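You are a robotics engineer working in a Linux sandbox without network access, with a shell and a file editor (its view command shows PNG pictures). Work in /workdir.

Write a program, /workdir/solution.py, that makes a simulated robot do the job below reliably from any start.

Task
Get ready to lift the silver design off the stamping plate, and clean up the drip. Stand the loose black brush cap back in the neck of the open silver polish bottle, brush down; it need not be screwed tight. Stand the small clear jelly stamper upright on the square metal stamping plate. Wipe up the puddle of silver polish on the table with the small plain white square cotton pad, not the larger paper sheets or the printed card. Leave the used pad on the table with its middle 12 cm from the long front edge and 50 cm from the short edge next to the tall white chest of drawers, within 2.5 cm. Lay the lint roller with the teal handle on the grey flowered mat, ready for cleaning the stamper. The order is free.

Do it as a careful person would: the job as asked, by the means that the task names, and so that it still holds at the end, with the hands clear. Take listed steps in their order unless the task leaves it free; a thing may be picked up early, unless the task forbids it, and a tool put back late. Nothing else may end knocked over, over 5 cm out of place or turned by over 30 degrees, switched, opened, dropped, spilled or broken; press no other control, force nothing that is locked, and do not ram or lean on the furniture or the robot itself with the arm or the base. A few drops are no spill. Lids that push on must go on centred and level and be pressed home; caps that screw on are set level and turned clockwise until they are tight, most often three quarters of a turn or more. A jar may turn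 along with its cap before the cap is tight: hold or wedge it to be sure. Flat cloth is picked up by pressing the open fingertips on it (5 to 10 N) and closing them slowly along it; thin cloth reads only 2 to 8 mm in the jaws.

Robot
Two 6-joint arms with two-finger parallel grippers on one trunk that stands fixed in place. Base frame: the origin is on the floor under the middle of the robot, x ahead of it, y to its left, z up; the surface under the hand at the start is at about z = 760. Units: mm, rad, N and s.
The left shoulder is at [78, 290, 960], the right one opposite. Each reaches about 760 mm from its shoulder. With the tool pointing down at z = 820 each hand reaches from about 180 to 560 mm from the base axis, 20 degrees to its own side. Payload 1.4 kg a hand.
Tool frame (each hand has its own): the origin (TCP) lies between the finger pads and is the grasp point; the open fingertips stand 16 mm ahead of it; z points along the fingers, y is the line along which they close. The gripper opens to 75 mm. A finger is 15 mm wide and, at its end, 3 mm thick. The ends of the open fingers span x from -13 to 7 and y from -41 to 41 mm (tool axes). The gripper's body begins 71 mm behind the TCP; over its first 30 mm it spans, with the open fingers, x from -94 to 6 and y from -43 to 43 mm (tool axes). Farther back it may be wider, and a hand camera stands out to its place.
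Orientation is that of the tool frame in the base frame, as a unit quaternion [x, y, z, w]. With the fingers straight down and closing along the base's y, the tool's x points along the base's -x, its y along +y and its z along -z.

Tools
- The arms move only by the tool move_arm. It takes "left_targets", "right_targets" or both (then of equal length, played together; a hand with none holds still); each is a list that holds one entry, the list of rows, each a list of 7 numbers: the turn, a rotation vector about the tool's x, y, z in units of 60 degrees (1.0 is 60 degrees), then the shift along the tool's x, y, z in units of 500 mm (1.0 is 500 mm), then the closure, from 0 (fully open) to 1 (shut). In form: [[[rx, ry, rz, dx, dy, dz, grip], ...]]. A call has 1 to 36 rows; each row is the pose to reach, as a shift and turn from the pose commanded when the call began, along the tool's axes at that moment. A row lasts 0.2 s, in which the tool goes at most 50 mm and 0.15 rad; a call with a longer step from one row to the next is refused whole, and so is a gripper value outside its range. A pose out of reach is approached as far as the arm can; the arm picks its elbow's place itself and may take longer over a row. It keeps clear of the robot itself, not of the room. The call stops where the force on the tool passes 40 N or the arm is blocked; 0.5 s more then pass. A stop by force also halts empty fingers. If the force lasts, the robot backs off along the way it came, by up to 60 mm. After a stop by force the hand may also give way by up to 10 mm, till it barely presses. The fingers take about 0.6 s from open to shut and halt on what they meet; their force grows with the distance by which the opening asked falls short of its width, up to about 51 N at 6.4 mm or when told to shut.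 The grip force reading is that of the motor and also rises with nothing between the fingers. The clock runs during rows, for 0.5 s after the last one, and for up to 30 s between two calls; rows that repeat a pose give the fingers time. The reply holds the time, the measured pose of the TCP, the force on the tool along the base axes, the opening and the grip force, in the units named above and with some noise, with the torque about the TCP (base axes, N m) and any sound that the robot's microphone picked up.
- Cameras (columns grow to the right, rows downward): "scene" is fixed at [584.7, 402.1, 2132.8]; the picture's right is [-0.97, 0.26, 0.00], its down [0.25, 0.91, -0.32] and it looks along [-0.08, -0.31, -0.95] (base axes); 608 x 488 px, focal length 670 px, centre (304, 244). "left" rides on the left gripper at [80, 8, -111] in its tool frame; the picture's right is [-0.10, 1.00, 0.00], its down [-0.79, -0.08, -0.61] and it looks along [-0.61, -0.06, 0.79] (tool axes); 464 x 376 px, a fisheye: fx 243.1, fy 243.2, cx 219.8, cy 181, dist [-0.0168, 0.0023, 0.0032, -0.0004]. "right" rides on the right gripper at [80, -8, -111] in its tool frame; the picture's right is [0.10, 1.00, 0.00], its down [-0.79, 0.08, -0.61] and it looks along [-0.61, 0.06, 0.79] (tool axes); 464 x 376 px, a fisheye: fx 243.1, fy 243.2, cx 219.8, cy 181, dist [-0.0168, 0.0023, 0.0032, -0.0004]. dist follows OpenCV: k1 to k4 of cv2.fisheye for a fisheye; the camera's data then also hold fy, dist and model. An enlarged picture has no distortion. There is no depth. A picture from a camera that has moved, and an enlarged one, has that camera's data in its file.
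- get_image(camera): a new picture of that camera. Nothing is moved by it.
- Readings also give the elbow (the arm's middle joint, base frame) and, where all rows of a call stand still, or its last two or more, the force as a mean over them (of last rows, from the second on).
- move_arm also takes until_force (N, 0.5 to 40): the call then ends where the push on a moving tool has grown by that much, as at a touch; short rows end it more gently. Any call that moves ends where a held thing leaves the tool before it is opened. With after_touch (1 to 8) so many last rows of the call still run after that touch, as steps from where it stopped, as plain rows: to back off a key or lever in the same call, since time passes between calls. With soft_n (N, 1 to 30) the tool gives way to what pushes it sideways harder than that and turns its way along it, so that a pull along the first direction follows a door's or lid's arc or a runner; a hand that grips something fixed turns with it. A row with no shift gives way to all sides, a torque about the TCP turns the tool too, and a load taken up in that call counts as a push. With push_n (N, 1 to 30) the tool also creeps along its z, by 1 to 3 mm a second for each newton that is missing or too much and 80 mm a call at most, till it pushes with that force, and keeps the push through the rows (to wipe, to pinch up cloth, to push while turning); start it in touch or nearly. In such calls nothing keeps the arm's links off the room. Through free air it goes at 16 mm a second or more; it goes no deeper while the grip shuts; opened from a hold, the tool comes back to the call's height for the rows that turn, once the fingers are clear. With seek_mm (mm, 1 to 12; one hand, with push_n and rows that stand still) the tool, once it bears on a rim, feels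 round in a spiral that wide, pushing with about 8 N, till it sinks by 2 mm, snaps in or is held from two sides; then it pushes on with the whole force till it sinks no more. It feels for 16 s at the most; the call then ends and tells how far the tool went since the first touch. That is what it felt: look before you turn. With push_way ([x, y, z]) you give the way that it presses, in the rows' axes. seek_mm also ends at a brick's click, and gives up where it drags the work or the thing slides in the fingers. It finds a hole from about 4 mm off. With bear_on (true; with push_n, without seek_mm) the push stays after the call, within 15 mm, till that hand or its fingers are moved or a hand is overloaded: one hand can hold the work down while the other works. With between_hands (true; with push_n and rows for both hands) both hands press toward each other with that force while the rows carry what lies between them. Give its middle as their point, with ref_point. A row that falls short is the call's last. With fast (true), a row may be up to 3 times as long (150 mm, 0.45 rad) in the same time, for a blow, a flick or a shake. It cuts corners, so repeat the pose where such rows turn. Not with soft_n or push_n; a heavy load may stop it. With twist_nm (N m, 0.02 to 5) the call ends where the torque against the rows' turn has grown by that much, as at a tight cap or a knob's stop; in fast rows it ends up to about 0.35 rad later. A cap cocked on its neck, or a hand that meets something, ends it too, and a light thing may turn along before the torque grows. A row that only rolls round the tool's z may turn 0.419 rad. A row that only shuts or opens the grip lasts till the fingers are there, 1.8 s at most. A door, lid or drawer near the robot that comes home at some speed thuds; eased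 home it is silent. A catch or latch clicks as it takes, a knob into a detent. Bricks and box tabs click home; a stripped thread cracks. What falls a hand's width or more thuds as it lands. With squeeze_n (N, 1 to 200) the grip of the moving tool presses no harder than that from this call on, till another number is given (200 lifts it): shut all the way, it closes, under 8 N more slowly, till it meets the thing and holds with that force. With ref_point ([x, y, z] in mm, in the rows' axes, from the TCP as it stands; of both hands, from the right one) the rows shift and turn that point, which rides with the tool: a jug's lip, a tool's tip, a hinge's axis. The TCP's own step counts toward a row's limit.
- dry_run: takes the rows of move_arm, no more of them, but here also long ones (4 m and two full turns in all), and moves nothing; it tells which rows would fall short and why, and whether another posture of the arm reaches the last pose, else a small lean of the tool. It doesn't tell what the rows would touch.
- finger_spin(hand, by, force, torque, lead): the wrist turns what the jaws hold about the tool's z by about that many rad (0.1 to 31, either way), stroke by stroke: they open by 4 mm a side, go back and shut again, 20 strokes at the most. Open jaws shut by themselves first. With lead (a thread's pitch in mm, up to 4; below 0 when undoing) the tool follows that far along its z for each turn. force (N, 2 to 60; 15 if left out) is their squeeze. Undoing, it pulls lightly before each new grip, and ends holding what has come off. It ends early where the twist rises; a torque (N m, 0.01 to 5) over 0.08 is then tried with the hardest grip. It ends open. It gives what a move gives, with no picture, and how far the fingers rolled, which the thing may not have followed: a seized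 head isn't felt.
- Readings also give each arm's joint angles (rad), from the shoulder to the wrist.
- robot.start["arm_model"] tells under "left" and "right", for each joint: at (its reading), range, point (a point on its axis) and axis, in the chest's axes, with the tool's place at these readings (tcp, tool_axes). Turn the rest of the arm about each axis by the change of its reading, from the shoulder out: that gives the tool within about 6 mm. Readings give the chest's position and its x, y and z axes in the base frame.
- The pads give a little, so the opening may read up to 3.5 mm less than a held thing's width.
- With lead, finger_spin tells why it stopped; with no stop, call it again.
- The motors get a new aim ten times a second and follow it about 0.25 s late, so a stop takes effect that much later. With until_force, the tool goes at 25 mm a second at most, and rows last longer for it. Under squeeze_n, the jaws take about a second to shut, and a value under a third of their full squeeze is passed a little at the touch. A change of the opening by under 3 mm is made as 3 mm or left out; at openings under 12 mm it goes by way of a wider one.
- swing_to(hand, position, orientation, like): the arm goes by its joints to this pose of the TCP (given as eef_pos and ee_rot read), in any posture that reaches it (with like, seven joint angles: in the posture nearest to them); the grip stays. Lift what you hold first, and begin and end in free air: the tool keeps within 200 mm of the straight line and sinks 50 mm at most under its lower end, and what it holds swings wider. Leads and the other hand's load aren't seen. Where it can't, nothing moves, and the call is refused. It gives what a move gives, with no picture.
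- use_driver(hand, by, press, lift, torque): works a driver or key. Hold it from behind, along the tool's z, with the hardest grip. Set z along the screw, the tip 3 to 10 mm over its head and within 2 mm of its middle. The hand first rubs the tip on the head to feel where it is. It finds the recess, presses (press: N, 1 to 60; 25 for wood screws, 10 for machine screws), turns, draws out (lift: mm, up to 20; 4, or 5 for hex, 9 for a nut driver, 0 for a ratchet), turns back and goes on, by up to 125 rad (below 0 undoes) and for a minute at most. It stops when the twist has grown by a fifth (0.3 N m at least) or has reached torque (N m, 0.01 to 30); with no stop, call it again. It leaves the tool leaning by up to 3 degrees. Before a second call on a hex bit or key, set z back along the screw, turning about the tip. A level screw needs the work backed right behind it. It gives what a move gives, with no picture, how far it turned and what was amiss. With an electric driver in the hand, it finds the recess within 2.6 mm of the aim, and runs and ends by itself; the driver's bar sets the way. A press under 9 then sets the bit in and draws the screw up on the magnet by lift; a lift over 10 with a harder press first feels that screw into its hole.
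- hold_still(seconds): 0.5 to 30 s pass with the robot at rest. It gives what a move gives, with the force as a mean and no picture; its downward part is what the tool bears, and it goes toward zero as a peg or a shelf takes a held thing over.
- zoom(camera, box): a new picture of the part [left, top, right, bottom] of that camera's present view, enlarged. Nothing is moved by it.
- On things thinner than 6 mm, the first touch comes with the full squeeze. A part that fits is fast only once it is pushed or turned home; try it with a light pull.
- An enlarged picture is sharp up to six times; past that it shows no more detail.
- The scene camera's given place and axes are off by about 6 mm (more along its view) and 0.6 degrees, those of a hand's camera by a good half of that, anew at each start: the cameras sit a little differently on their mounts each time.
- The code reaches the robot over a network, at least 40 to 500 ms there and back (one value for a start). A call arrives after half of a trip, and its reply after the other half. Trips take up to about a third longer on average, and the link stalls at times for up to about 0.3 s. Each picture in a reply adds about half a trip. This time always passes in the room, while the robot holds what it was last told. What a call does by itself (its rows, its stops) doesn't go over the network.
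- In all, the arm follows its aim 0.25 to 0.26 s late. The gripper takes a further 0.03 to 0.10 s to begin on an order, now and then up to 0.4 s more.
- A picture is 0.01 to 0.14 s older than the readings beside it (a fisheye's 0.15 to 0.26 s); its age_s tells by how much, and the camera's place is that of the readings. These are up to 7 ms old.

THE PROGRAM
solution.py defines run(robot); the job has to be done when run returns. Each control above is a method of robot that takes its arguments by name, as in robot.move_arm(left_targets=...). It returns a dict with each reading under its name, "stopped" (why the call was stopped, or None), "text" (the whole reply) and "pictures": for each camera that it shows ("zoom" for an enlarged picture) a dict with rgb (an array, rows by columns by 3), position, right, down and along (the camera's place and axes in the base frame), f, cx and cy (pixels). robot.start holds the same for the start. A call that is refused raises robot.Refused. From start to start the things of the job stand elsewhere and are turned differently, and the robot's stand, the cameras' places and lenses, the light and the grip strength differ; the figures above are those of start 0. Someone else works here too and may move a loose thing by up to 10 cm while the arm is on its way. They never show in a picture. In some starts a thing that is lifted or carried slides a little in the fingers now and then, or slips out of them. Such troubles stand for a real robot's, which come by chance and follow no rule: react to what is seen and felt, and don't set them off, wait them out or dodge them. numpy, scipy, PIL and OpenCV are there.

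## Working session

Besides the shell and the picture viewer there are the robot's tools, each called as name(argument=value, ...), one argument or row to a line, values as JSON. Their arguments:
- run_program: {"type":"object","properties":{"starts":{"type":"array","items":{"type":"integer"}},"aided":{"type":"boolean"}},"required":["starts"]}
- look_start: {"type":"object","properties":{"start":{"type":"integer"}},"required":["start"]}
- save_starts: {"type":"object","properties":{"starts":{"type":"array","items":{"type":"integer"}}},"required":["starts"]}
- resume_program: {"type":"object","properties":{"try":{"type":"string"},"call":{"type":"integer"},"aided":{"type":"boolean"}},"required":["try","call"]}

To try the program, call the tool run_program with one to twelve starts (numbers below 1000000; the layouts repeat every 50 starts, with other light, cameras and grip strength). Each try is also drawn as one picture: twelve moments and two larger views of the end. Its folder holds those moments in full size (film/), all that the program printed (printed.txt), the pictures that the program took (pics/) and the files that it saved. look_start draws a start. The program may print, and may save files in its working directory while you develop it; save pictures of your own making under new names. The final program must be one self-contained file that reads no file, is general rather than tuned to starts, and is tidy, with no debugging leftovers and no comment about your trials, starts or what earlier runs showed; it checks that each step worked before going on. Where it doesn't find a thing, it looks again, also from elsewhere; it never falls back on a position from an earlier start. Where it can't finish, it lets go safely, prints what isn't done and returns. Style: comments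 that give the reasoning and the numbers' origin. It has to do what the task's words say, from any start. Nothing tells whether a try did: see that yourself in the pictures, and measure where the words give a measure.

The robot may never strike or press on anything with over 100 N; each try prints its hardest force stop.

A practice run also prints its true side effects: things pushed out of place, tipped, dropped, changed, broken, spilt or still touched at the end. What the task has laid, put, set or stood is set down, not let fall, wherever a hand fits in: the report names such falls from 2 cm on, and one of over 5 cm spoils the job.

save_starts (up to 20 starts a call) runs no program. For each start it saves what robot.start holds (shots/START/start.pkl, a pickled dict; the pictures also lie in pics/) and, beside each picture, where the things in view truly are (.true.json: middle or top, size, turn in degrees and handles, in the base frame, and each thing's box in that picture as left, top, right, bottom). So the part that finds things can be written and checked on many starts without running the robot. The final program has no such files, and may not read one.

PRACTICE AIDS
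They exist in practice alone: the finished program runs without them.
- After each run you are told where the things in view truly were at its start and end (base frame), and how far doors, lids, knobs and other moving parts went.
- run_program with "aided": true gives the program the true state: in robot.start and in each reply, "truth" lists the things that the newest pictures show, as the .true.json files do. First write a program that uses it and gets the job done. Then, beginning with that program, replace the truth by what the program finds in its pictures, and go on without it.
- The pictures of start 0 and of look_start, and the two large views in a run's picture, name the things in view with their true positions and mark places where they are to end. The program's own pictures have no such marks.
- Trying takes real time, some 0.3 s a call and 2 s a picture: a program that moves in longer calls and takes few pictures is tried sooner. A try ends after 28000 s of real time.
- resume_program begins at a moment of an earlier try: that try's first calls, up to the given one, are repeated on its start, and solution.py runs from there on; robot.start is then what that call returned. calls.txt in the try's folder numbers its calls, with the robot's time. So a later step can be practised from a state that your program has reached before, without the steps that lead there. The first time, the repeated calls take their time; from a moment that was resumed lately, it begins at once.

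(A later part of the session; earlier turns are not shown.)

View /workdir/v/a.png

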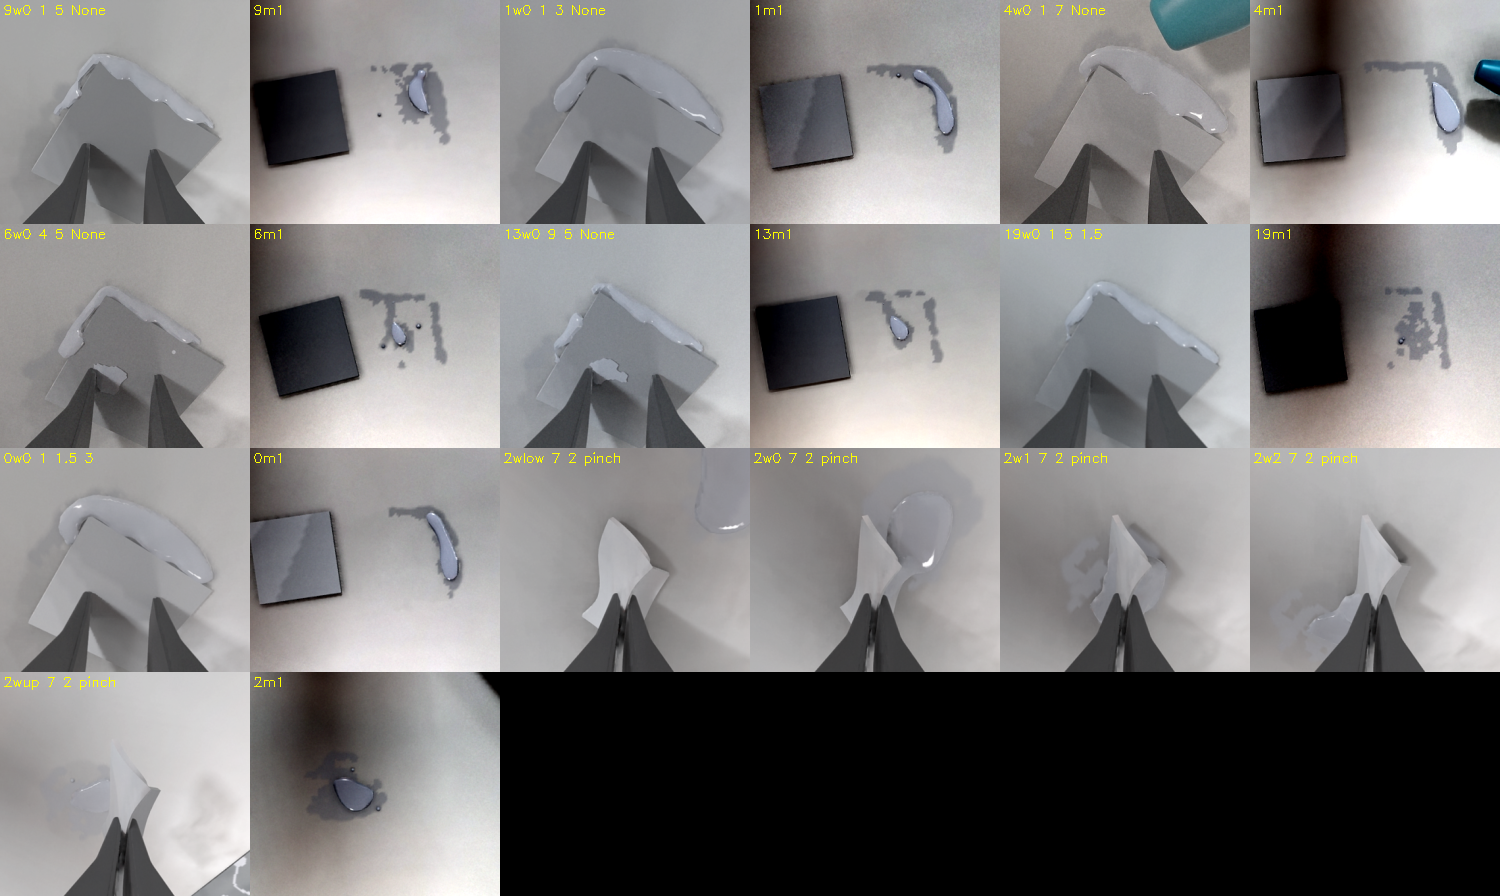

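```bash
cd /workdir; wc -l src/*.py; cat src/a_core.py src/b_outline.py
```

```text
  308 src/a_core.py
  125 src/b_outline.py
  262 src/c_arm.py
   95 src/d_plan.py
  183 src/e_things.py
  134 src/f_survey.py
  307 src/g_errand.py
  262 src/h_job.py
 1676 total
import contextlib
import copy

import cv2
import numpy as np
from scipy import ndimage
from scipy.optimize import least_squares
from scipy.spatial.transform import Rotation

# All lengths are mm, in the base frame. The things' sizes were measured in enlarged pictures.
TABLE_Z = 760.0
MAT_Z = 761.0
MAT_HALF = np.array([142.5, 210.0])
UP = np.array([0.0, 0.0, 1.0])


class Trouble(Exception):
    """A step did not work out; the caller may look again and retry."""


# ---------------------------------------------------------------- geometry

def turn(axis, angle):
    return Rotation.from_rotvec(np.multiply.outer(angle, np.eye(3)[axis])).as_matrix()


def heading(angle):
    return np.stack([np.cos(angle), np.sin(angle), np.zeros_like(angle)], -1)


def unit(v):
    return v / np.linalg.norm(v, axis=-1, keepdims=True)


def rotvec(R):
    return Rotation.from_matrix(R).as_rotvec()


def spin(v):
    return Rotation.from_rotvec(v).as_matrix()


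def at_height(p, z):
    return np.array([p[0], p[1], z], float)


def combinations(*values):
    return [a.ravel() for a in np.meshgrid(*values, indexing="ij")]


def leaning(azimuth, lean):
    """Tool axes with the fingers leaning from straight down toward an azimuth, closing level."""
    return turn(2, azimuth) @ turn(1, np.pi - lean)


def grid(centre, half, step, yaw=0.0):
    """Points of a level rectangle; rows run along its own x, columns along its y."""
    x, y = (np.arange(-h, h + step / 2, step) for h in half)
    R = turn(2, yaw)
    return centre + x[:, None, None] * R[:, 0] + y[None, :, None] * R[:, 1]


def corners(centre, half, yaw=0.0):
    signs = np.array([[1, 1], [1, -1], [-1, -1], [-1, 1]])
    return centre + (signs * half) @ turn(2, yaw)[:, :2].T


def grey(rgb):
    return cv2.cvtColor(rgb, cv2.COLOR_RGB2GRAY).astype(np.float32)


def peak(values):
    """Place of the largest value along the last axis, refined by a parabola, and that value."""
    k = np.clip(values.argmax(-1), 1, values.shape[-1] - 2)[..., None]
    a, b, c = (np.take_along_axis(values, k + i, -1)[..., 0] for i in (-1, 0, 1))
    return k[..., 0] + np.clip((c - a) / np.maximum(2 * (2 * b - a - c), 1e-9), -1, 1), b


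# ---------------------------------------------------------------- cameras

class View:
    """A picture and the camera that took it."""

    def __init__(self, picture):
        self.rgb = picture["rgb"]
        self.C = np.array(picture["position"], float)
        u, _, vt = np.linalg.svd(np.stack([picture[k] for k in ("right", "down", "along")], 1))
        self.R = u @ vt
        self.f = np.array([picture["f"], picture.get("fy", picture["f"])])
        self.centre = np.array([picture["cx"], picture["cy"]]) - 0.5  # arrays index pixel middles
        self.dist = picture["dist"] if picture.get("model") == "fisheye" else None
        self.size = np.array(self.rgb.shape[1::-1])

    def placed(self, C, R):
        other = copy.copy(self)
        other.C, other.R = C, R
        return other

    def nudged(self, v):
        return self.placed(self.C + v[3:6], self.R @ spin(v[:3]))

    def _stretch(self, angle):
        return np.polyval([*self.dist[::-1], 1.0], angle * angle)

    def pixels(self, points):
        d = (np.asarray(points, float) - self.C) @ self.R
        if self.dist is None:
            return d[..., :2] / np.maximum(d[..., 2:], 1e-3) * self.f + self.centre
        r = np.hypot(d[..., :1], d[..., 1:2]) + 1e-9
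        angle = np.arctan2(r, d[..., 2:])
        return d[..., :2] / r * angle * self._stretch(angle) * self.f + self.centre

    def rays(self, pixels):
        n = (np.asarray(pixels, float) - self.centre) / self.f
        if self.dist is None:
            return unit(np.concatenate([n, np.ones_like(n[..., :1])], -1)) @ self.R.T
        angle = r = np.linalg.norm(n, axis=-1, keepdims=True) + 1e-9
        for _ in range(3):
            angle = r / self._stretch(angle)
        return np.concatenate([n / r * np.sin(angle), np.cos(angle)], -1) @ self.R.T

    def hit(self, pixels, z):
        d = self.rays(pixels)
        return self.C + d * (z - self.C[2]) / np.minimum(d[..., 2:], -1e-3)

    def inset(self, points):
        """How many pixels inside the picture's frame the points fall."""
        uv = self.pixels(points)
        return np.minimum(uv, self.size - 1 - uv).min(-1)

    def sample(self, points, image=None):
        uv = self.pixels(points).astype(np.float32)
        return cv2.remap(self.rgb if image is None else image, uv, None, cv2.INTER_LINEAR,
                         borderMode=cv2.BORDER_REPLICATE)


def mosaic(views, points):
    """Colours of a 2-D array of points, blended from overlapping views; black where unseen."""
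    total = np.zeros(points.shape, np.float32)
    weight = np.zeros(points.shape[:2] + (1,), np.float32)
    for view in views:
        w = np.clip(view.inset(points), 0, 30)[..., None]
        if w.any():
            total += view.sample(points) * w
            weight += w
    return total / np.maximum(weight, 1e-6)


class SceneCamera:
    """The fixed camera. Its given place is only approximate, until the mat has refined it."""

    def __init__(self, robot):
        self.robot = robot
        self.view = View(robot.start["pictures"]["scene"])

    def picture(self):
        picture = self.robot.get_image(camera="scene")["pictures"]["scene"]
        return View(picture).placed(self.view.C, self.view.R)

    def cover(self, outline, step):
        """Enlarged pictures that together show a convex outline at about step mm a pixel."""
        view = self.view
        uv = view.pixels(outline)
        depth = (outline.mean(0) - view.C) @ view.R[:, 2]
        size = view.size * np.clip(step * view.f[0] / depth, 1 / 6, 1)
        low = np.clip(uv.min(0), 0, view.size - size)
        high = np.clip(uv.max(0) - size, low, view.size - size)
        counts = np.ceil((high - low) / (0.95 * size)).astype(int) + 1
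        views = []
        for u, v in zip(*combinations(*(np.linspace(*a) for a in zip(low, high, counts)))):
            box = np.float32([u, v] + size * np.array([[0, 0], [1, 0], [1, 1], [0, 1]]))
            if cv2.intersectConvexConvex(box, np.float32(uv))[0] > 1:
                reply = self.robot.zoom(camera="scene", box=box[[0, 2]].ravel().tolist())
                views.append(View(reply["pictures"]["zoom"]).placed(view.C, view.R))
        return views


class Mat:
    """The flowered mat: a sharp top view of it is the map by which the hands find their place."""

    STEP = 0.4

    def __init__(self, scene):
        self.scene = scene
        self._find_roughly()
        self._fit_edges(scene.cover(self.outline(30), self.STEP))
        self.points = grid(self.centre, MAT_HALF + 25, self.STEP, self.yaw)
        self._rays = {}
        self._draw()

    def outline(self, margin=0.0):
        return corners(self.centre, MAT_HALF + margin, self.yaw)

    def local(self, points):
        return ((points - self.centre) @ turn(2, self.yaw))[..., :2]

    def refresh(self):
        self.views = self.scene.cover(self.outline(25), self.STEP)
        self._draw()

    def _draw(self):
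        self.rgb = mosaic(self.views, self.points)
        self.grey = grey(self.rgb)
        seen = ndimage.minimum_filter(self.grey, 9) > 0
        self._soft = cv2.GaussianBlur(self.grey, (0, 0), 1.2) * seen

    def _find_roughly(self):
        """The rectangle of the mat's size that is darker inside than outside on all four sides."""
        view, step, best = self.scene.picture(), 4.0, (0.0,)
        nx, ny = np.round(MAT_HALF / step).astype(int)
        for yaw in np.radians(np.arange(-30, 31, 1.5)):
            points = grid(np.array([620.0, 0.0, MAT_Z]), (360, 520), step, yaw)
            shade = np.log(grey(view.sample(points)) + 5)
            score = 0.0
            for axis, half, length in ((0, nx, ny), (1, ny, nx)):
                rise = np.roll(shade, -2, axis) - np.roll(shade, 2, axis)
                for side in (1, -1):
                    edge = ndimage.uniform_filter1d(np.clip(side * rise, -0.4, 0.4), 2 * length, 1 - axis)
                    score = score + np.roll(edge, -side * half, axis) / 4
            k = np.unravel_index(score.argmax(), score.shape)
            best = max(best, (score[k], yaw, points[k]), key=lambda b: b[0])
        if best[0] < 0.12:
            raise Trouble("the mat is not in sight")
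        _, self.yaw, self.centre = best

    def _fit_edges(self, views):
        """Four straight edges of known length fix the camera's height and lean over the table."""
        given, centre, yaw = self.scene.view, self.centre, self.yaw
        v = np.zeros(9)

        def errors(v, edges):
            camera, R = given.nudged(v), turn(2, yaw + v[8])
            off = [((camera.hit(uv, MAT_Z) - centre - [v[6], v[7], 0]) @ R)[:, axis] - place
                   for axis, place, uv in edges]
            return np.concatenate(off + [v[:3] / 0.06, v[3:6] / 50])  # the given place, weakly

        for reach in (12, 3, 1.5):
            edges, camera = [], given.nudged(v)
            self.views = [view.placed(camera.C, camera.R) for view in views]
            for axis, side in ((0, 1), (0, -1), (1, 1), (1, -1)):
                along = np.arange(20 - MAT_HALF[1 - axis], MAT_HALF[1 - axis] - 20, 3.0)
                out = side * turn(2, self.yaw)[:, axis]
                line = self.centre + MAT_HALF[axis] * out + along[:, None] * turn(2, self.yaw)[:, 1 - axis]
                shade = grey(mosaic(self.views, line[:, None] + np.arange(-reach, reach, 0.2)[:, None] * out))
                k, rise = peak(ndimage.gaussian_filter1d(shade, 2, axis=1, order=1))
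                good = (rise > 2) & (shade.min(1) > 0)
                found = line + (0.2 * k - reach)[:, None] * out
                edges.append((axis, side * MAT_HALF[axis], camera.pixels(found[good])))
            fit = least_squares(errors, v, args=(edges,), loss="cauchy", f_scale=reach / 10,
                                x_scale=[0.001] * 3 + [1] * 5 + [0.001])
            v = fit.x
            self.centre, self.yaw = centre + [v[6], v[7], 0], yaw + v[8]
        if (np.abs(fit.fun) < 0.3).sum() < 150:
            raise Trouble("the mat's edges are not clear")
        self.scene.view = camera = given.nudged(v)
        self.views = [view.placed(camera.C, camera.R) for view in views]

    def _expected(self, view):
        """The map as a camera would see it, and where it is known."""
        key = (*view.f, *view.centre)
        if key not in self._rays:
            u, v = ((np.arange(2 * n) + 0.5) / 2 - 0.5 for n in view.size)
            self._rays[key] = (view.rays(np.stack(np.meshgrid(u, v), -1)) @ view.R).astype(np.float32)
        d = self._rays[key] @ (view.R.T @ turn(2, self.yaw)).astype(np.float32)
        start = self.local(view.C) - self.local(self.points[0, 0])
        place = (start + d[..., :2] * ((MAT_Z - view.C[2]) / np.minimum(d[..., 2:], -1e-3))) / self.STEP
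        image = cv2.remap(self._soft, place[..., ::-1].astype(np.float32), None, cv2.INTER_LINEAR)
        image, known = (cv2.resize(a, tuple(view.size), interpolation=cv2.INTER_AREA)
                        for a in (image, np.float32(image > 0)))
        return image, known > 0.99

    def _matches(self, view, shade, reach, half):
        """Map points and the pixels at which the patches round them are really seen."""
        expected, known = self._expected(view)
        known = ndimage.minimum_filter(known, 2 * half + 1, mode="constant")
        padded = cv2.copyMakeBorder(shade, *[reach] * 4, cv2.BORDER_REPLICATE)
        pairs = []
        for y, x in np.argwhere(known[::half, ::half]) * half:
            patch = expected[y - half:y + half + 1, x - half:x + half + 1]
            if patch.std() < 8:
                continue
            window = padded[y - half:y + half + 1 + 2 * reach, x - half:x + half + 1 + 2 * reach]
            fit = cv2.matchTemplate(window, patch, cv2.TM_CCOEFF_NORMED)
            _, best, _, (i, j) = cv2.minMaxLoc(fit)
            if best > 0.65 and 0 < min(i, j) and max(i, j) < 2 * reach:
                pairs.append((x, y, x + peak(fit[j])[0] - reach, y + peak(fit[:, i])[0] - reach))
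        pairs = np.array(pairs, float).reshape(-1, 4)
        return view.hit(pairs[:, :2], MAT_Z), pairs[:, 2:]

    def locate(self, view, reach):
        """A hand camera's true place, searched within reach pixels; None if the match is poor."""
        shade, v = grey(view.rgb), np.zeros(6)

        def errors(v, points, seen):
            return np.concatenate([(view.nudged(v).pixels(points) - seen).ravel(), v[:3] * 2, v[3:] / 30])

        for reach, half in ((reach, 14), (6, 10), (3, 8), (3, 8), (3, 8)):
            found, before = self._matches(view.nudged(v), shade, reach, half), v
            if len(found[0]) < 12:
                return None
            for scale in (reach / 3, reach / 10):
                fit = least_squares(errors, v, args=found, loss="cauchy", f_scale=scale,
                                    x_scale=[0.005] * 3 + [1] * 3)
                v = fit.x
            if reach == 3 and np.abs(v - before)[3:].max() < 0.3:
                break
        good = np.linalg.norm(fit.fun[:-6].reshape(-1, 2), axis=1) < 0.6
        return view.nudged(v) if good.sum() >= 45 and good.mean() > 0.6 else None


# ---------------------------------------------------------------- outlines

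class Edges:
    """The edges of a view, faint and strong alike, against which outlines are scored."""

    def __init__(self, view, blur):
        self.view = view
        shade = cv2.GaussianBlur(np.log(view.rgb.astype(np.float32) + 12), (0, 0), blur)
        gy, gx = np.gradient(shade * blur, axis=(0, 1))
        field = np.dstack([(gx * gx - gy * gy).mean(2), (2 * gx * gy).mean(2)])  # doubled angles
        energy = cv2.GaussianBlur((gx * gx + gy * gy).mean(2), (0, 0), 2 * blur)
        self.seen = seen = ndimage.minimum_filter(view.rgb.max(2), int(6 * blur)) > 0
        grain = 4 * np.percentile(energy[seen], 15) if seen.any() else 1.0
        self.field = field * (seen / (2 * energy + grain + 1e-4))[..., None].astype(np.float32)

    def along(self, line):
        """For lines (..., points, 3): about 1 where a piece follows an edge, -1 across one."""
        uv = self.view.pixels(line).astype(np.float32)
        t = unit(uv[..., 1:, :] - uv[..., :-1, :] + np.float32(1e-6))
        middle = (uv[..., 1:, :] + uv[..., :-1, :]) / 2
        field = lookup(self.field, middle)
        return (t[..., 1] ** 2 - t[..., 0] ** 2) * field[..., 0] - 2 * t[..., 0] * t[..., 1] * field[..., 1]

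    def score(self, lines):
        return np.concatenate([self.along(line) for line in lines], -1).mean(-1)


def lookup(image, uv):
    """Values of an image at any number of places; zero outside of it."""
    flat = uv.reshape(-1, 2).astype(np.float32)
    padded = np.pad(flat, ((0, 512 - len(flat) % 512), (0, 0))).reshape(-1, 512, 2)
    values = cv2.remap(image, padded, None, cv2.INTER_LINEAR)
    return values.reshape(-1, *image.shape[2:])[:len(flat)].reshape(uv.shape[:-1] + image.shape[2:])


def search(score, start, reach, step, halvings=0):
    """The parameters within reach of start that score best, on a grid and then on finer ones."""
    best, reach, step = (np.array(a, float) for a in (start, reach, step))
    counts = np.round(reach / step).astype(int)
    for _ in range(halvings + 1):
        tried = best + np.stack(combinations(*(np.arange(-n, n + 1) for n in counts)), -1) * step
        scores = np.concatenate([score(part) for part in np.array_split(tried, len(tried) // 3000 + 1)])
        best, step, counts = tried[scores.argmax()], step / 2, np.minimum(counts, 2)
    return best, scores.max()


def arc(centre, axis, radius, eye, first=-np.pi, last=np.pi, count=33):
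    """Part of a circle round an axis; the angles count from the side that faces the eye."""
    side = unit(np.cross(axis, eye - centre) + 1e-9)
    near = np.cross(side, axis)
    angles = np.linspace(first, last, count)[:, None]
    return centre[..., None, :] + radius * (np.cos(angles) * near[..., None, :] + np.sin(angles) * side[..., None, :])


def flanks(a, b, radius, eye, count=9):
    """The two straight outlines of a cylinder from a to b."""
    axis = unit(b - a)
    away = np.cross(axis, eye - a) + 1e-9
    distance = np.linalg.norm(away, axis=-1, keepdims=True)
    side, toward = away / distance, np.minimum(radius / distance, 1)
    line = a[..., None, :] + np.linspace(0, 1, count)[:, None] * (b - a)[..., None, :]
    return [line + radius * (toward * np.cross(side, axis) + s * np.sqrt(1 - toward ** 2) * side)[..., None, :]
            for s in (1, -1)]


def polyline(vertices, count):
    """Lines through vertices (..., n, 3), each side cut into count pieces."""
    return np.concatenate([np.linspace(vertices[..., i, :], vertices[..., i + 1, :], count, endpoint=False, axis=-2)
                           for i in range(vertices.shape[-2] - 1)] + [vertices[..., -1:, :]], -2)


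def disc(radius):
    return cv2.getStructuringElement(cv2.MORPH_ELLIPSE, (2 * int(radius) + 1,) * 2)


def broad(mask, radius):
    """The parts of a mask in which a disc of so many pixels fits."""
    return cv2.morphologyEx(np.uint8(mask), cv2.MORPH_OPEN, disc(radius)) > 0


class Plan(Edges):
    """Views from one place as one picture of a level rectangle, as if taken straight from above."""

    def __init__(self, views, centre, half, step, margin=0.0):
        self.points, self.step, self.z = grid(centre, np.add(half, margin), step), step, centre[2]
        eye = views[0].C
        cy, cx, f = (eye - self.points[0, 0]) / step + [0.5, 0.5, 0]
        super().__init__(View(dict(rgb=mosaic(views, self.points).astype(np.uint8), position=eye, right=[0, 1, 0],
                                   down=[1, 0, 0], along=-UP, f=f, cx=cx, cy=cy)), 1.2)
        shade, skip = np.log(grey(self.view.rgb) + 12), int(4 / step)
        coarse, rim = shade[::skip, ::skip], int(margin / 4) + 1
        ground = ndimage.percentile_filter(coarse[rim:-rim, rim:-rim], 30, 31)  # of the 12 cm around
        self.relief = shade - cv2.resize(np.pad(ground, rim, "edge"), tuple(self.view.size))

    def blurred(self, image, mm):
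        return cv2.GaussianBlur(np.float32(image), (0, 0), mm / self.step)

    def distance_to(self, mask):
        """A function that gives the level distance of points from a mask; large outside the plan."""
        nearness = np.maximum(100 - self.step * cv2.distanceTransform(np.uint8(~mask), cv2.DIST_L2, 5), 0)
        return lambda points: 100 - lookup(nearness, (points[..., 1::-1] - self.points[0, 0, 1::-1]) / self.step)

    def overhead(self, image, z):
        """An image of this plan, moved so that what is z high appears straight over its place."""
        zoom = self.zoom(z)
        warp = np.column_stack([zoom * np.eye(2), (1 - zoom) * self.view.centre])
        return cv2.warpAffine(image, warp, tuple(self.view.size), flags=cv2.INTER_LINEAR | cv2.WARP_INVERSE_MAP)

    def zoom(self, z):
        return (self.view.C[2] - self.z) / (self.view.C[2] - z)

    def scan(self, lines):
        """Scores at every place for an outline that is given round the origin, at about one height."""
        z = np.concatenate(lines)[:, 2].mean()
        ends = [polyline(line[:, 1::-1], 8) * self.zoom(z) / self.step for line in lines]
        t = unit(np.concatenate([np.diff(e, axis=0) for e in ends]) + 1e-9)
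        uv = np.round(np.concatenate([(e[1:] + e[:-1]) / 2 for e in ends])).astype(int)
        half, total = np.abs(uv).max(), 0
        for channel, weight in enumerate((t[:, 1] ** 2 - t[:, 0] ** 2, -2 * t[:, 0] * t[:, 1])):
            kernel = np.zeros((2 * half + 1,) * 2, np.float32)
            np.add.at(kernel, (uv[:, 1] + half, uv[:, 0] + half), weight / len(uv))
            total = total + cv2.filter2D(self.field[..., channel], -1, kernel, borderType=cv2.BORDER_CONSTANT)
        return self.overhead(total, z)
```

```bash
cd /workdir; cat src/c_arm.py src/d_plan.py
```

```text
# ---------------------------------------------------------------- arms

# Joint ranges and link lengths as robot.start["arm_model"] gives them (its third joint is fixed).
LOW = np.array([-2.583, -1.536, 0.035, -1.536, 0.035, -2.059])
HIGH = np.array([3.019, 2.059, 3.054, 1.536, 3.107, 2.059])
UPPER_ARM, FOREARM, FOREARM_BEND = 264.0, np.hypot(60, 245), np.arctan2(60, 245)
WRIST_TO_TCP = np.array([44.0, 0.0, 166.3])
OPEN = 75.0
# A finger's outline as its camera sees it, in tool axes, with y counted from the pad.
FINGER = np.array([(-29, 0, -14), (-20.5, 0, 0), (-8, 0, 15.5), (6.5, 0, 15.5), (6.5, 1.9, 15.8), (6.5, 2.3, 15.2),
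                   (6.5, 4.3, 4), (6.5, 6.4, -8), (6.5, 7.8, -16)])


class Arm:
    """One arm. Poses given to it and by it are true ones, as the hand camera sees them on the mat.

    The readings differ from the truth mostly by a fixed offset of each joint. These offsets are
    fitted to all sightings so far; what is left of the last sighting is applied near to it.
    """

    # Expected sizes of: joint offsets, the shoulder's place, the links' sag.
    PRIOR = np.array([0.04] * 6 + [8.0] * 3 + [0.015] * 2)
    # A joint sticks till its aim is this far off (measured, and taken a little short).
    STICK = np.array([0.0045, 0.0105, 0.004, 0.002, 0.005, 0.004])

    def __init__(self, robot, side):
        self.robot, self.side = robot, side
        self.sign = 1.0 if side == "right" else -1.0
        self.shoulder = np.array([60.0, -300.0 * self.sign, 960.0])
        self.reply = robot.start
        self.aim = self.reading()
        self.closure = 0.0
        self.mat = None
        self.errors = np.zeros(len(self.PRIOR))
        self.sightings = []
        self.rest = None
        self.lens = View(robot.start["pictures"][side])
        p, R = self.reading()
        self.mount = R.T @ (self.lens.C - p), R.T @ self.lens.R

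    # -- readings and kinematics

    def reading(self):
        return (np.array(self.reply[self.side + "_eef_pos"], float),
                Rotation.from_quat(self.reply[self.side + "_ee_rot"]).as_matrix())

    def joints(self):
        return np.delete(self.reply[self.side + "_joint angles"], 2)

    def width(self):
        return self.reply[self.side + "_width"]

    def links(self, q):
        """Shoulder, elbow, both wrist points, and the tool's place and axes, for joint angles."""
        R = turn(2, self.sign * q[..., 0])
        points = [self.shoulder + R @ [20.0, 0, 0]]
        for joint, link in ((1, [0, 0, UPPER_ARM]), (2, [-60.0, 0, 245]), (3, [0, 0, 74.0])):
            R = R @ turn(1, q[..., joint])
            points.append(points[-1] + R @ link)
        R = R @ turn(0, self.sign * (q[..., 4] - np.pi / 2)) @ turn(2, self.sign * q[..., 5])
        return (*points, points[-1] + R @ WRIST_TO_TCP, R)

    def forward(self, q):
        return self.links(q)[4:]

    def inverse(self, p, R):
        """Joint angles (elbow up) for tool poses, and by how much the arm could stretch farther."""
        x, z = R[..., 0], R[..., 2]
        wrist = p - R @ WRIST_TO_TCP - self.shoulder
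        azimuth = np.arctan2(wrist[..., 1], wrist[..., 0])
        out, side = heading(azimuth), heading(azimuth + np.pi / 2)
        pitch = np.arctan2((z * out).sum(-1), z[..., 2]) % (2 * np.pi)
        r = (wrist * out).sum(-1) - 20 - 74 * np.sin(pitch)
        h = wrist[..., 2] - 74 * np.cos(pitch)
        span = np.hypot(r, h)
        bend = np.arccos(np.clip((span ** 2 - UPPER_ARM ** 2 - FOREARM ** 2) / (2 * UPPER_ARM * FOREARM), -1, 1))
        lift = np.arctan2(r, h) - np.arctan2(FOREARM * np.sin(bend), UPPER_ARM + FOREARM * np.cos(bend))
        x0 = np.cos(pitch)[..., None] * out - np.sin(pitch)[..., None] * UP
        roll = np.arctan2((x * np.cross(z, x0)).sum(-1), (x * x0).sum(-1))
        yaw = -np.arcsin(np.clip((z * side).sum(-1), -1, 1))
        elbow = bend + FOREARM_BEND
        q = [self.sign * azimuth, lift, elbow, pitch - lift - elbow, np.pi / 2 + self.sign * yaw, self.sign * roll]
        return np.stack(q, -1), UPPER_ARM + FOREARM - span

    def _offsets(self, q, errors):
        sag = np.zeros_like(q)
        forearm = np.sin(q[..., 1] + q[..., 2] - FOREARM_BEND)
        sag[..., 1] = errors[9] * (np.sin(q[..., 1]) + forearm / 2)
        sag[..., 2] = errors[10] * forearm
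        return errors[:6] + sag

    def _modelled(self, q, errors):
        p, R = self.forward(q + self._offsets(q, errors))
        return p + errors[6:9], R

    def _leftover(self, q):
        if self.rest is None:
            return np.zeros(6)
        near, rest = self.rest
        return np.exp(-np.sum((q - near) ** 2, -1) / 0.25)[..., None] * rest

    def true_pose(self, q):
        p, R = self._modelled(q, self.errors)
        rest = self._leftover(q)
        return p + rest[..., :3], spin(rest[..., 3:]) @ R

    def pose(self):
        return self.true_pose(self.inverse(*self.reading())[0])

    def solve(self, p, R):
        """The joint readings at which the tool truly has a pose, and the reach to spare."""
        p = p - self.errors[6:9]
        q, _ = self.inverse(p, R)
        rest = self._leftover(q - self._offsets(q, self.errors))
        q, spare = self.inverse(p - rest[..., :3], spin(-rest[..., 3:]) @ R)
        q = q - self._offsets(q, self.errors)
        bend = q[..., 2] - FOREARM_BEND  # the controller, too, must take the elbow for bent
        return q, np.minimum(spare, (UPPER_ARM + FOREARM) * bend * np.abs(bend) / 8)

    # -- the hand camera

    def _camera(self, p, R):
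        return p + R @ self.mount[0], R @ self.mount[1]

    def find_fingers(self):
        """Corrects the camera's place on the hand by the outlines of the open fingers."""
        p, R = self.pose()
        view = self.enlarged(p + np.array([[6, 39, 15], [6, -39, 15]]) @ R.T, 14).placed(*self.mount)
        finger = polyline(FINGER, 4) + [0, self.width() / 2, 0]
        offset = np.zeros(3)
        for blur, reach, step, halvings in ((3, 12, 1, 0), (1.2, 1, 0.25, 1)):
            edges = Edges(view, blur)
            offset, score = search(lambda v: edges.score([v[:, None] + finger * [1, s, 1] for s in (1, -1)]),
                                   offset, [reach] * 3, [step] * 3, halvings)
        if score > 0.55:
            self.mount = self.mount[0] - offset, self.mount[1]
        return score > 0.55

    def camera(self):
        return self.lens.placed(*self._camera(*self.pose()))

    def picture(self):
        picture = self.robot.get_image(camera=self.side)["pictures"][self.side]
        return View(picture).placed(*self._camera(*self.pose()))

    def enlarged(self, points, margin=8):
        """An enlarged picture of the part of the view that holds the points."""
        camera = self.camera()
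        uv = camera.pixels(points)
        half = max((np.ptp(uv, axis=0) / 2).max() + margin, 40)
        middle = (uv.min(0) + uv.max(0)) / 2
        box = np.concatenate([np.maximum(middle - half, 0), np.minimum(middle + half, camera.size)])
        if (box[2:] - box[:2]).min() < 20:
            raise Trouble("the place to look at is out of the hand camera's view")
        view = View(self.robot.zoom(camera=self.side, box=box.tolist())["pictures"]["zoom"])
        return view.placed(camera.C, camera.R)

    def locate(self):
        """Finds the hand's true pose over the mat. Returns the picture, or None if it did not."""
        self.reply = self.robot.hold_still(seconds=0.5)
        picture = self.picture()
        view = self.mat.locate(picture, 12) if self.sightings else None
        view = view or self.mat.locate(picture, 36)  # 6 degrees and 20 mm at the worst
        if view is None:
            return None
        q = self.inverse(*self.reading())[0]
        self.sightings = [s for s in self.sightings if np.abs(s[0] - q).max() > 0.04] + [(q, view.C, view.R)]
        qs, Cs, Rs = map(np.array, zip(*self.sightings))

        def misses(errors):  # the joints' play is about 1.5 mm and 0.3 degrees
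            C, R = self._camera(*self._modelled(qs, errors))
            turns = rotvec(R @ Rs.transpose(0, 2, 1))
            return np.concatenate([(C - Cs).ravel() / 1.5, turns.ravel() / 0.005, errors / self.PRIOR])

        self.errors = least_squares(misses, self.errors, x_scale=self.PRIOR, loss="soft_l1", f_scale=2).x
        R = view.R @ self.mount[1].T
        p_model, R_model = self._modelled(q, self.errors)
        self.rest = q, np.concatenate([view.C - R @ self.mount[0] - p_model, rotvec(R @ R_model.T)])
        return view

    # -- motion

    def play(self, poses, opening=None, **options):
        """Sends poses (as the readings count them), a row each."""
        if opening is not None:
            self.closure = float(np.clip(1 - opening / OPEN, 0, 1))
        for first in range(0, len(poses), 36):
            p0, R0 = self.aim
            part = poses[first:first + 36]
            rows = [[*(rotvec(R0.T @ R) / (np.pi / 3)), *(R0.T @ (p - p0) / 500), self.closure] for p, R in part]
            self.reply = self.robot.move_arm(**{self.side + "_targets": [np.array(rows).tolist()]}, **options)
            self.aim = part[-1]
            if self.reply["stopped"]:
                self.aim = self.reading()
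                raise Trouble(f"the {self.side} arm was stopped: {self.reply['stopped']}")

    @staticmethod
    def feasible(stations):
        return np.clip(stations, np.maximum(LOW + 0.005, [-9, -9, FOREARM_BEND + 0.08, -9, -9, -9]), HIGH - 0.005)

    def rows(self, stations, step):
        """Poses along straight lines in joint space, from the present aim through the stations."""
        poses, q0 = [], self.inverse(*self.aim)[0]
        for q1 in stations:
            p, R = self.forward(np.linspace(q0, q1, 21))
            longest = max(np.linalg.norm(np.diff(p, axis=0), axis=1).max() / step,
                          np.linalg.norm(rotvec(R[1:] @ R[:-1].transpose(0, 2, 1)), axis=1).max() / 0.13)
            count = max(1, int(np.ceil(20 * longest)))
            poses += zip(*self.forward(np.linspace(q0, q1, count + 1)[1:]))
            q0 = q1
        return poses

    def swing(self, stations, step=40, opening=None):
        """A move through free air that ends with a dying wiggle.

        The wiggle frees the joints of their friction's lag (up to 10 mm), so that the arm rests
        where it is aimed.
        """
        stations, wiggle = self.feasible(stations), np.array([1, 1, -1, 1.5, 1.5, 1.5]) * 0.014
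        ending = [np.clip(stations[-1] + a * wiggle, LOW, HIGH) for a in (1, -0.8, 0.6, -0.4, 0.2, 0)]
        self.play(self.rows(stations, step) + [self.forward(q) for q in ending], opening)
        self.aim = self.reading()

    def shift(self, p, R, step=12, opening=None, **options):
        """Goes straight to a true pose near by. Each joint's aim leads it by as much as it sticks."""
        p0, R0 = self.pose()
        now, aim = self.inverse(*self.reading())[0], self.inverse(*self.aim)[0]
        parts = np.linspace(0, 1, int(np.linalg.norm(p - p0) // 20) + 2)[:, None]
        q, _ = self.solve(p0 + parts * (p - p0), spin(parts * rotvec(R @ R0.T)) @ R0)
        way = np.clip(np.diff(q, axis=0) / 0.0015, -1, 1)
        lead = way * np.clip(np.sign(way) * (aim - now), self.STICK, 2.5 * self.STICK)
        self.play(self.rows(self.feasible(now + q - q[0] + np.vstack([lead[:1], lead])), step), opening, **options)

    def glide(self, way, R, step, **options):
        """Moves the aim by a true offset, so that it keeps whatever lead it has on the tool."""
        q, _ = self.solve(self.pose()[0] + np.linspace(0, 1, 5)[:, None] * way, R)
        self.play(self.rows(self.inverse(*self.aim)[0] + q[1:] - q[0], step), **options)

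    def settle(self, p, R, within, tries=4):
        """Goes to a pose near by and corrects by sight till the tool is within so many mm of it."""
        for _ in range(tries):
            self.shift(p, R)
            self.locate()
            here, axes = self.pose()
            miss = max(np.linalg.norm(here - p), 40 * np.linalg.norm(rotvec(axes @ R.T)))
            if miss < within:
                break
        return miss

    def jaws(self, opening, **options):
        self.play([self.aim] * 3, opening, **options)
        return self.width()

    def aside(self, x, y, azimuth):
        """Joint angles for a place high over the arm's own side of the table, fingers down."""
        return self.inverse(np.array([x, -y * self.sign, 1005.0]), leaning(-azimuth * self.sign, 0.0))[0]

    def park(self):
        """Goes where the arm hides nothing from the scene camera."""
        self.swing([self.aside(300, 400, 0.5), self.aside(130, 490, 1.22)])


# ---------------------------------------------------------------- planning

def hand_shape(arm, opening):
    """The hand as balls (x, y, z, radius) in tool axes; from its description and side views."""
    balls = []
    for z, back, thick in ((15.5, -9, 3), (9, -14, 3.5), (2, -19, 4.5), (-6, -25, 6), (-14, -30, 9.5),
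                           (-23, -37, 13), (-33, -47, 17.5), (-45, -63, 23), (-57, -86, 28)):
        for x in np.linspace(6.5, back, int((6.5 - back) / 10) + 2):
            for y in (opening / 2, opening / 2 + thick):
                balls += [(x, y, z, 0), (x, -y, z, 0)]
    for x in np.linspace(-2, -89, 6):
        for y in np.linspace(-1, 1, 6):
            balls += [(x, y * max(38, opening / 2 + 21), -69, 9), (x, y * 38, -86, 9)]
    balls += [(-44, 0, -110, 34), (-44, 0, -135, 34), (-44, 0, -165, 40), (-44, 0, -200, 40), (-85, 0, -103, 16)]
    x, y, z = arm.mount[0]
    balls += [(rod, y, z - 12, 7) for rod in range(-10, 80, 10)] + [(x + 7.5, y, z - 10, 18)]
    return np.array(balls, float)


# An obstacle is a pair: a function that gives the level distance of points from it, and its top.
TABLE = (lambda points: np.zeros(points.shape[:-1]), MAT_Z)


def block(x, radius, top, half=(0, 0), ahead=0.0):
    """An obstacle at a thing's place: a rectangle, so far ahead along its heading, with a rim."""
    R = turn(2, x[2] if len(x) > 2 else 0.0)[:2, :2]

    def distance(points):
        local = (points[..., :2] - x[:2]) @ R - [ahead, 0]
        return np.linalg.norm(np.maximum(np.abs(local) - half, 0), axis=-1) - radius

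    return distance, top


def clearance(balls, p, R, obstacles):
    """For each pose, the least gap between balls that ride with it and the obstacles."""
    points = p[:, None] + balls[:, :3] @ R.transpose(0, 2, 1)
    radii = np.broadcast_to(balls[:, 3], points.shape[:2])
    gaps = np.full(radii.shape, 40.0)
    for distance, top in obstacles:
        low = points[..., 2] - radii < top + 40
        gap = np.hypot(np.maximum(distance(points[low]), 0), np.maximum(points[low][:, 2] - top, 0)) - radii[low]
        gaps[low] = np.minimum(gaps[low], gap)
    return gaps.min(1)


def raised(arm, p, height, plumb=10.0):
    """A place over p: straight up at first, then also a little nearer, for the reach's sake."""
    return p + height * UP - 0.25 * max(height - plumb, 0) * unit((p - arm.shoulder) * [1, 1, 0])


def stretch(arm, p, R, plumb=10.0):
    """How near poses and the way down to them are to the arm's limits; infinite beyond them."""
    cost = 0.0
    for place in (p, raised(arm, p, max(45, plumb), plumb)):
        q, spare = arm.solve(place, R)
        room = np.minimum(q - LOW, HIGH - q).min(-1)
        near = np.exp(-np.abs(spare) / 7) + np.exp(-np.abs(room) / 0.06)
        cost = cost + np.where((spare > 2) & (room > 0.02), near, np.inf)
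    return cost


def crowding(arm, p, R, opening, obstacles, plumb=10.0):
    """How near the hand comes to things, at poses and on the way down; infinite where it touches."""
    balls = hand_shape(arm, opening)
    gaps = [clearance(balls, raised(arm, p, height, plumb), R, obstacles) for height in (0, 12, 28)]
    gap = np.min(gaps + [clearance(balls[balls[:, 2] < -20], p, R, [TABLE])], 0)
    return np.where(gap > 1.5, 3 * np.exp(-np.abs(gap) / 5), np.inf)


def cheapest(cost, further):
    """The least of cost + further(indices) and its index; further is slow, and never below 0."""
    order = np.argsort(cost)[:min(np.isfinite(cost).sum(), 12000)]
    best = (np.inf, 0)
    for first in range(0, len(order), 400):
        part = order[first:first + 400]
        if cost[part[0]] > best[0]:
            break
        total = cost[part] + further(part)
        best = min(best, (total.min(), part[total.argmin()]))
    return best


def grasp_axes(axis, across, pitch, roll):
    """Tool axes for holding a rod: the fingers close across it and point pitch off its axis.

    They come from the side opposite to across, rolled about the axis; the hand's body lies over
    the end to which the axis points, its camera over the other.
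    """
    inward = np.cos(roll)[:, None] * across + np.sin(roll)[:, None] * np.cross(axis, across)
    z = np.cos(pitch)[:, None] * axis + np.sin(pitch)[:, None] * inward
    x = np.cos(pitch)[:, None] * inward - np.sin(pitch)[:, None] * axis
    return np.stack([x, np.cross(z, x), z], -1)
```

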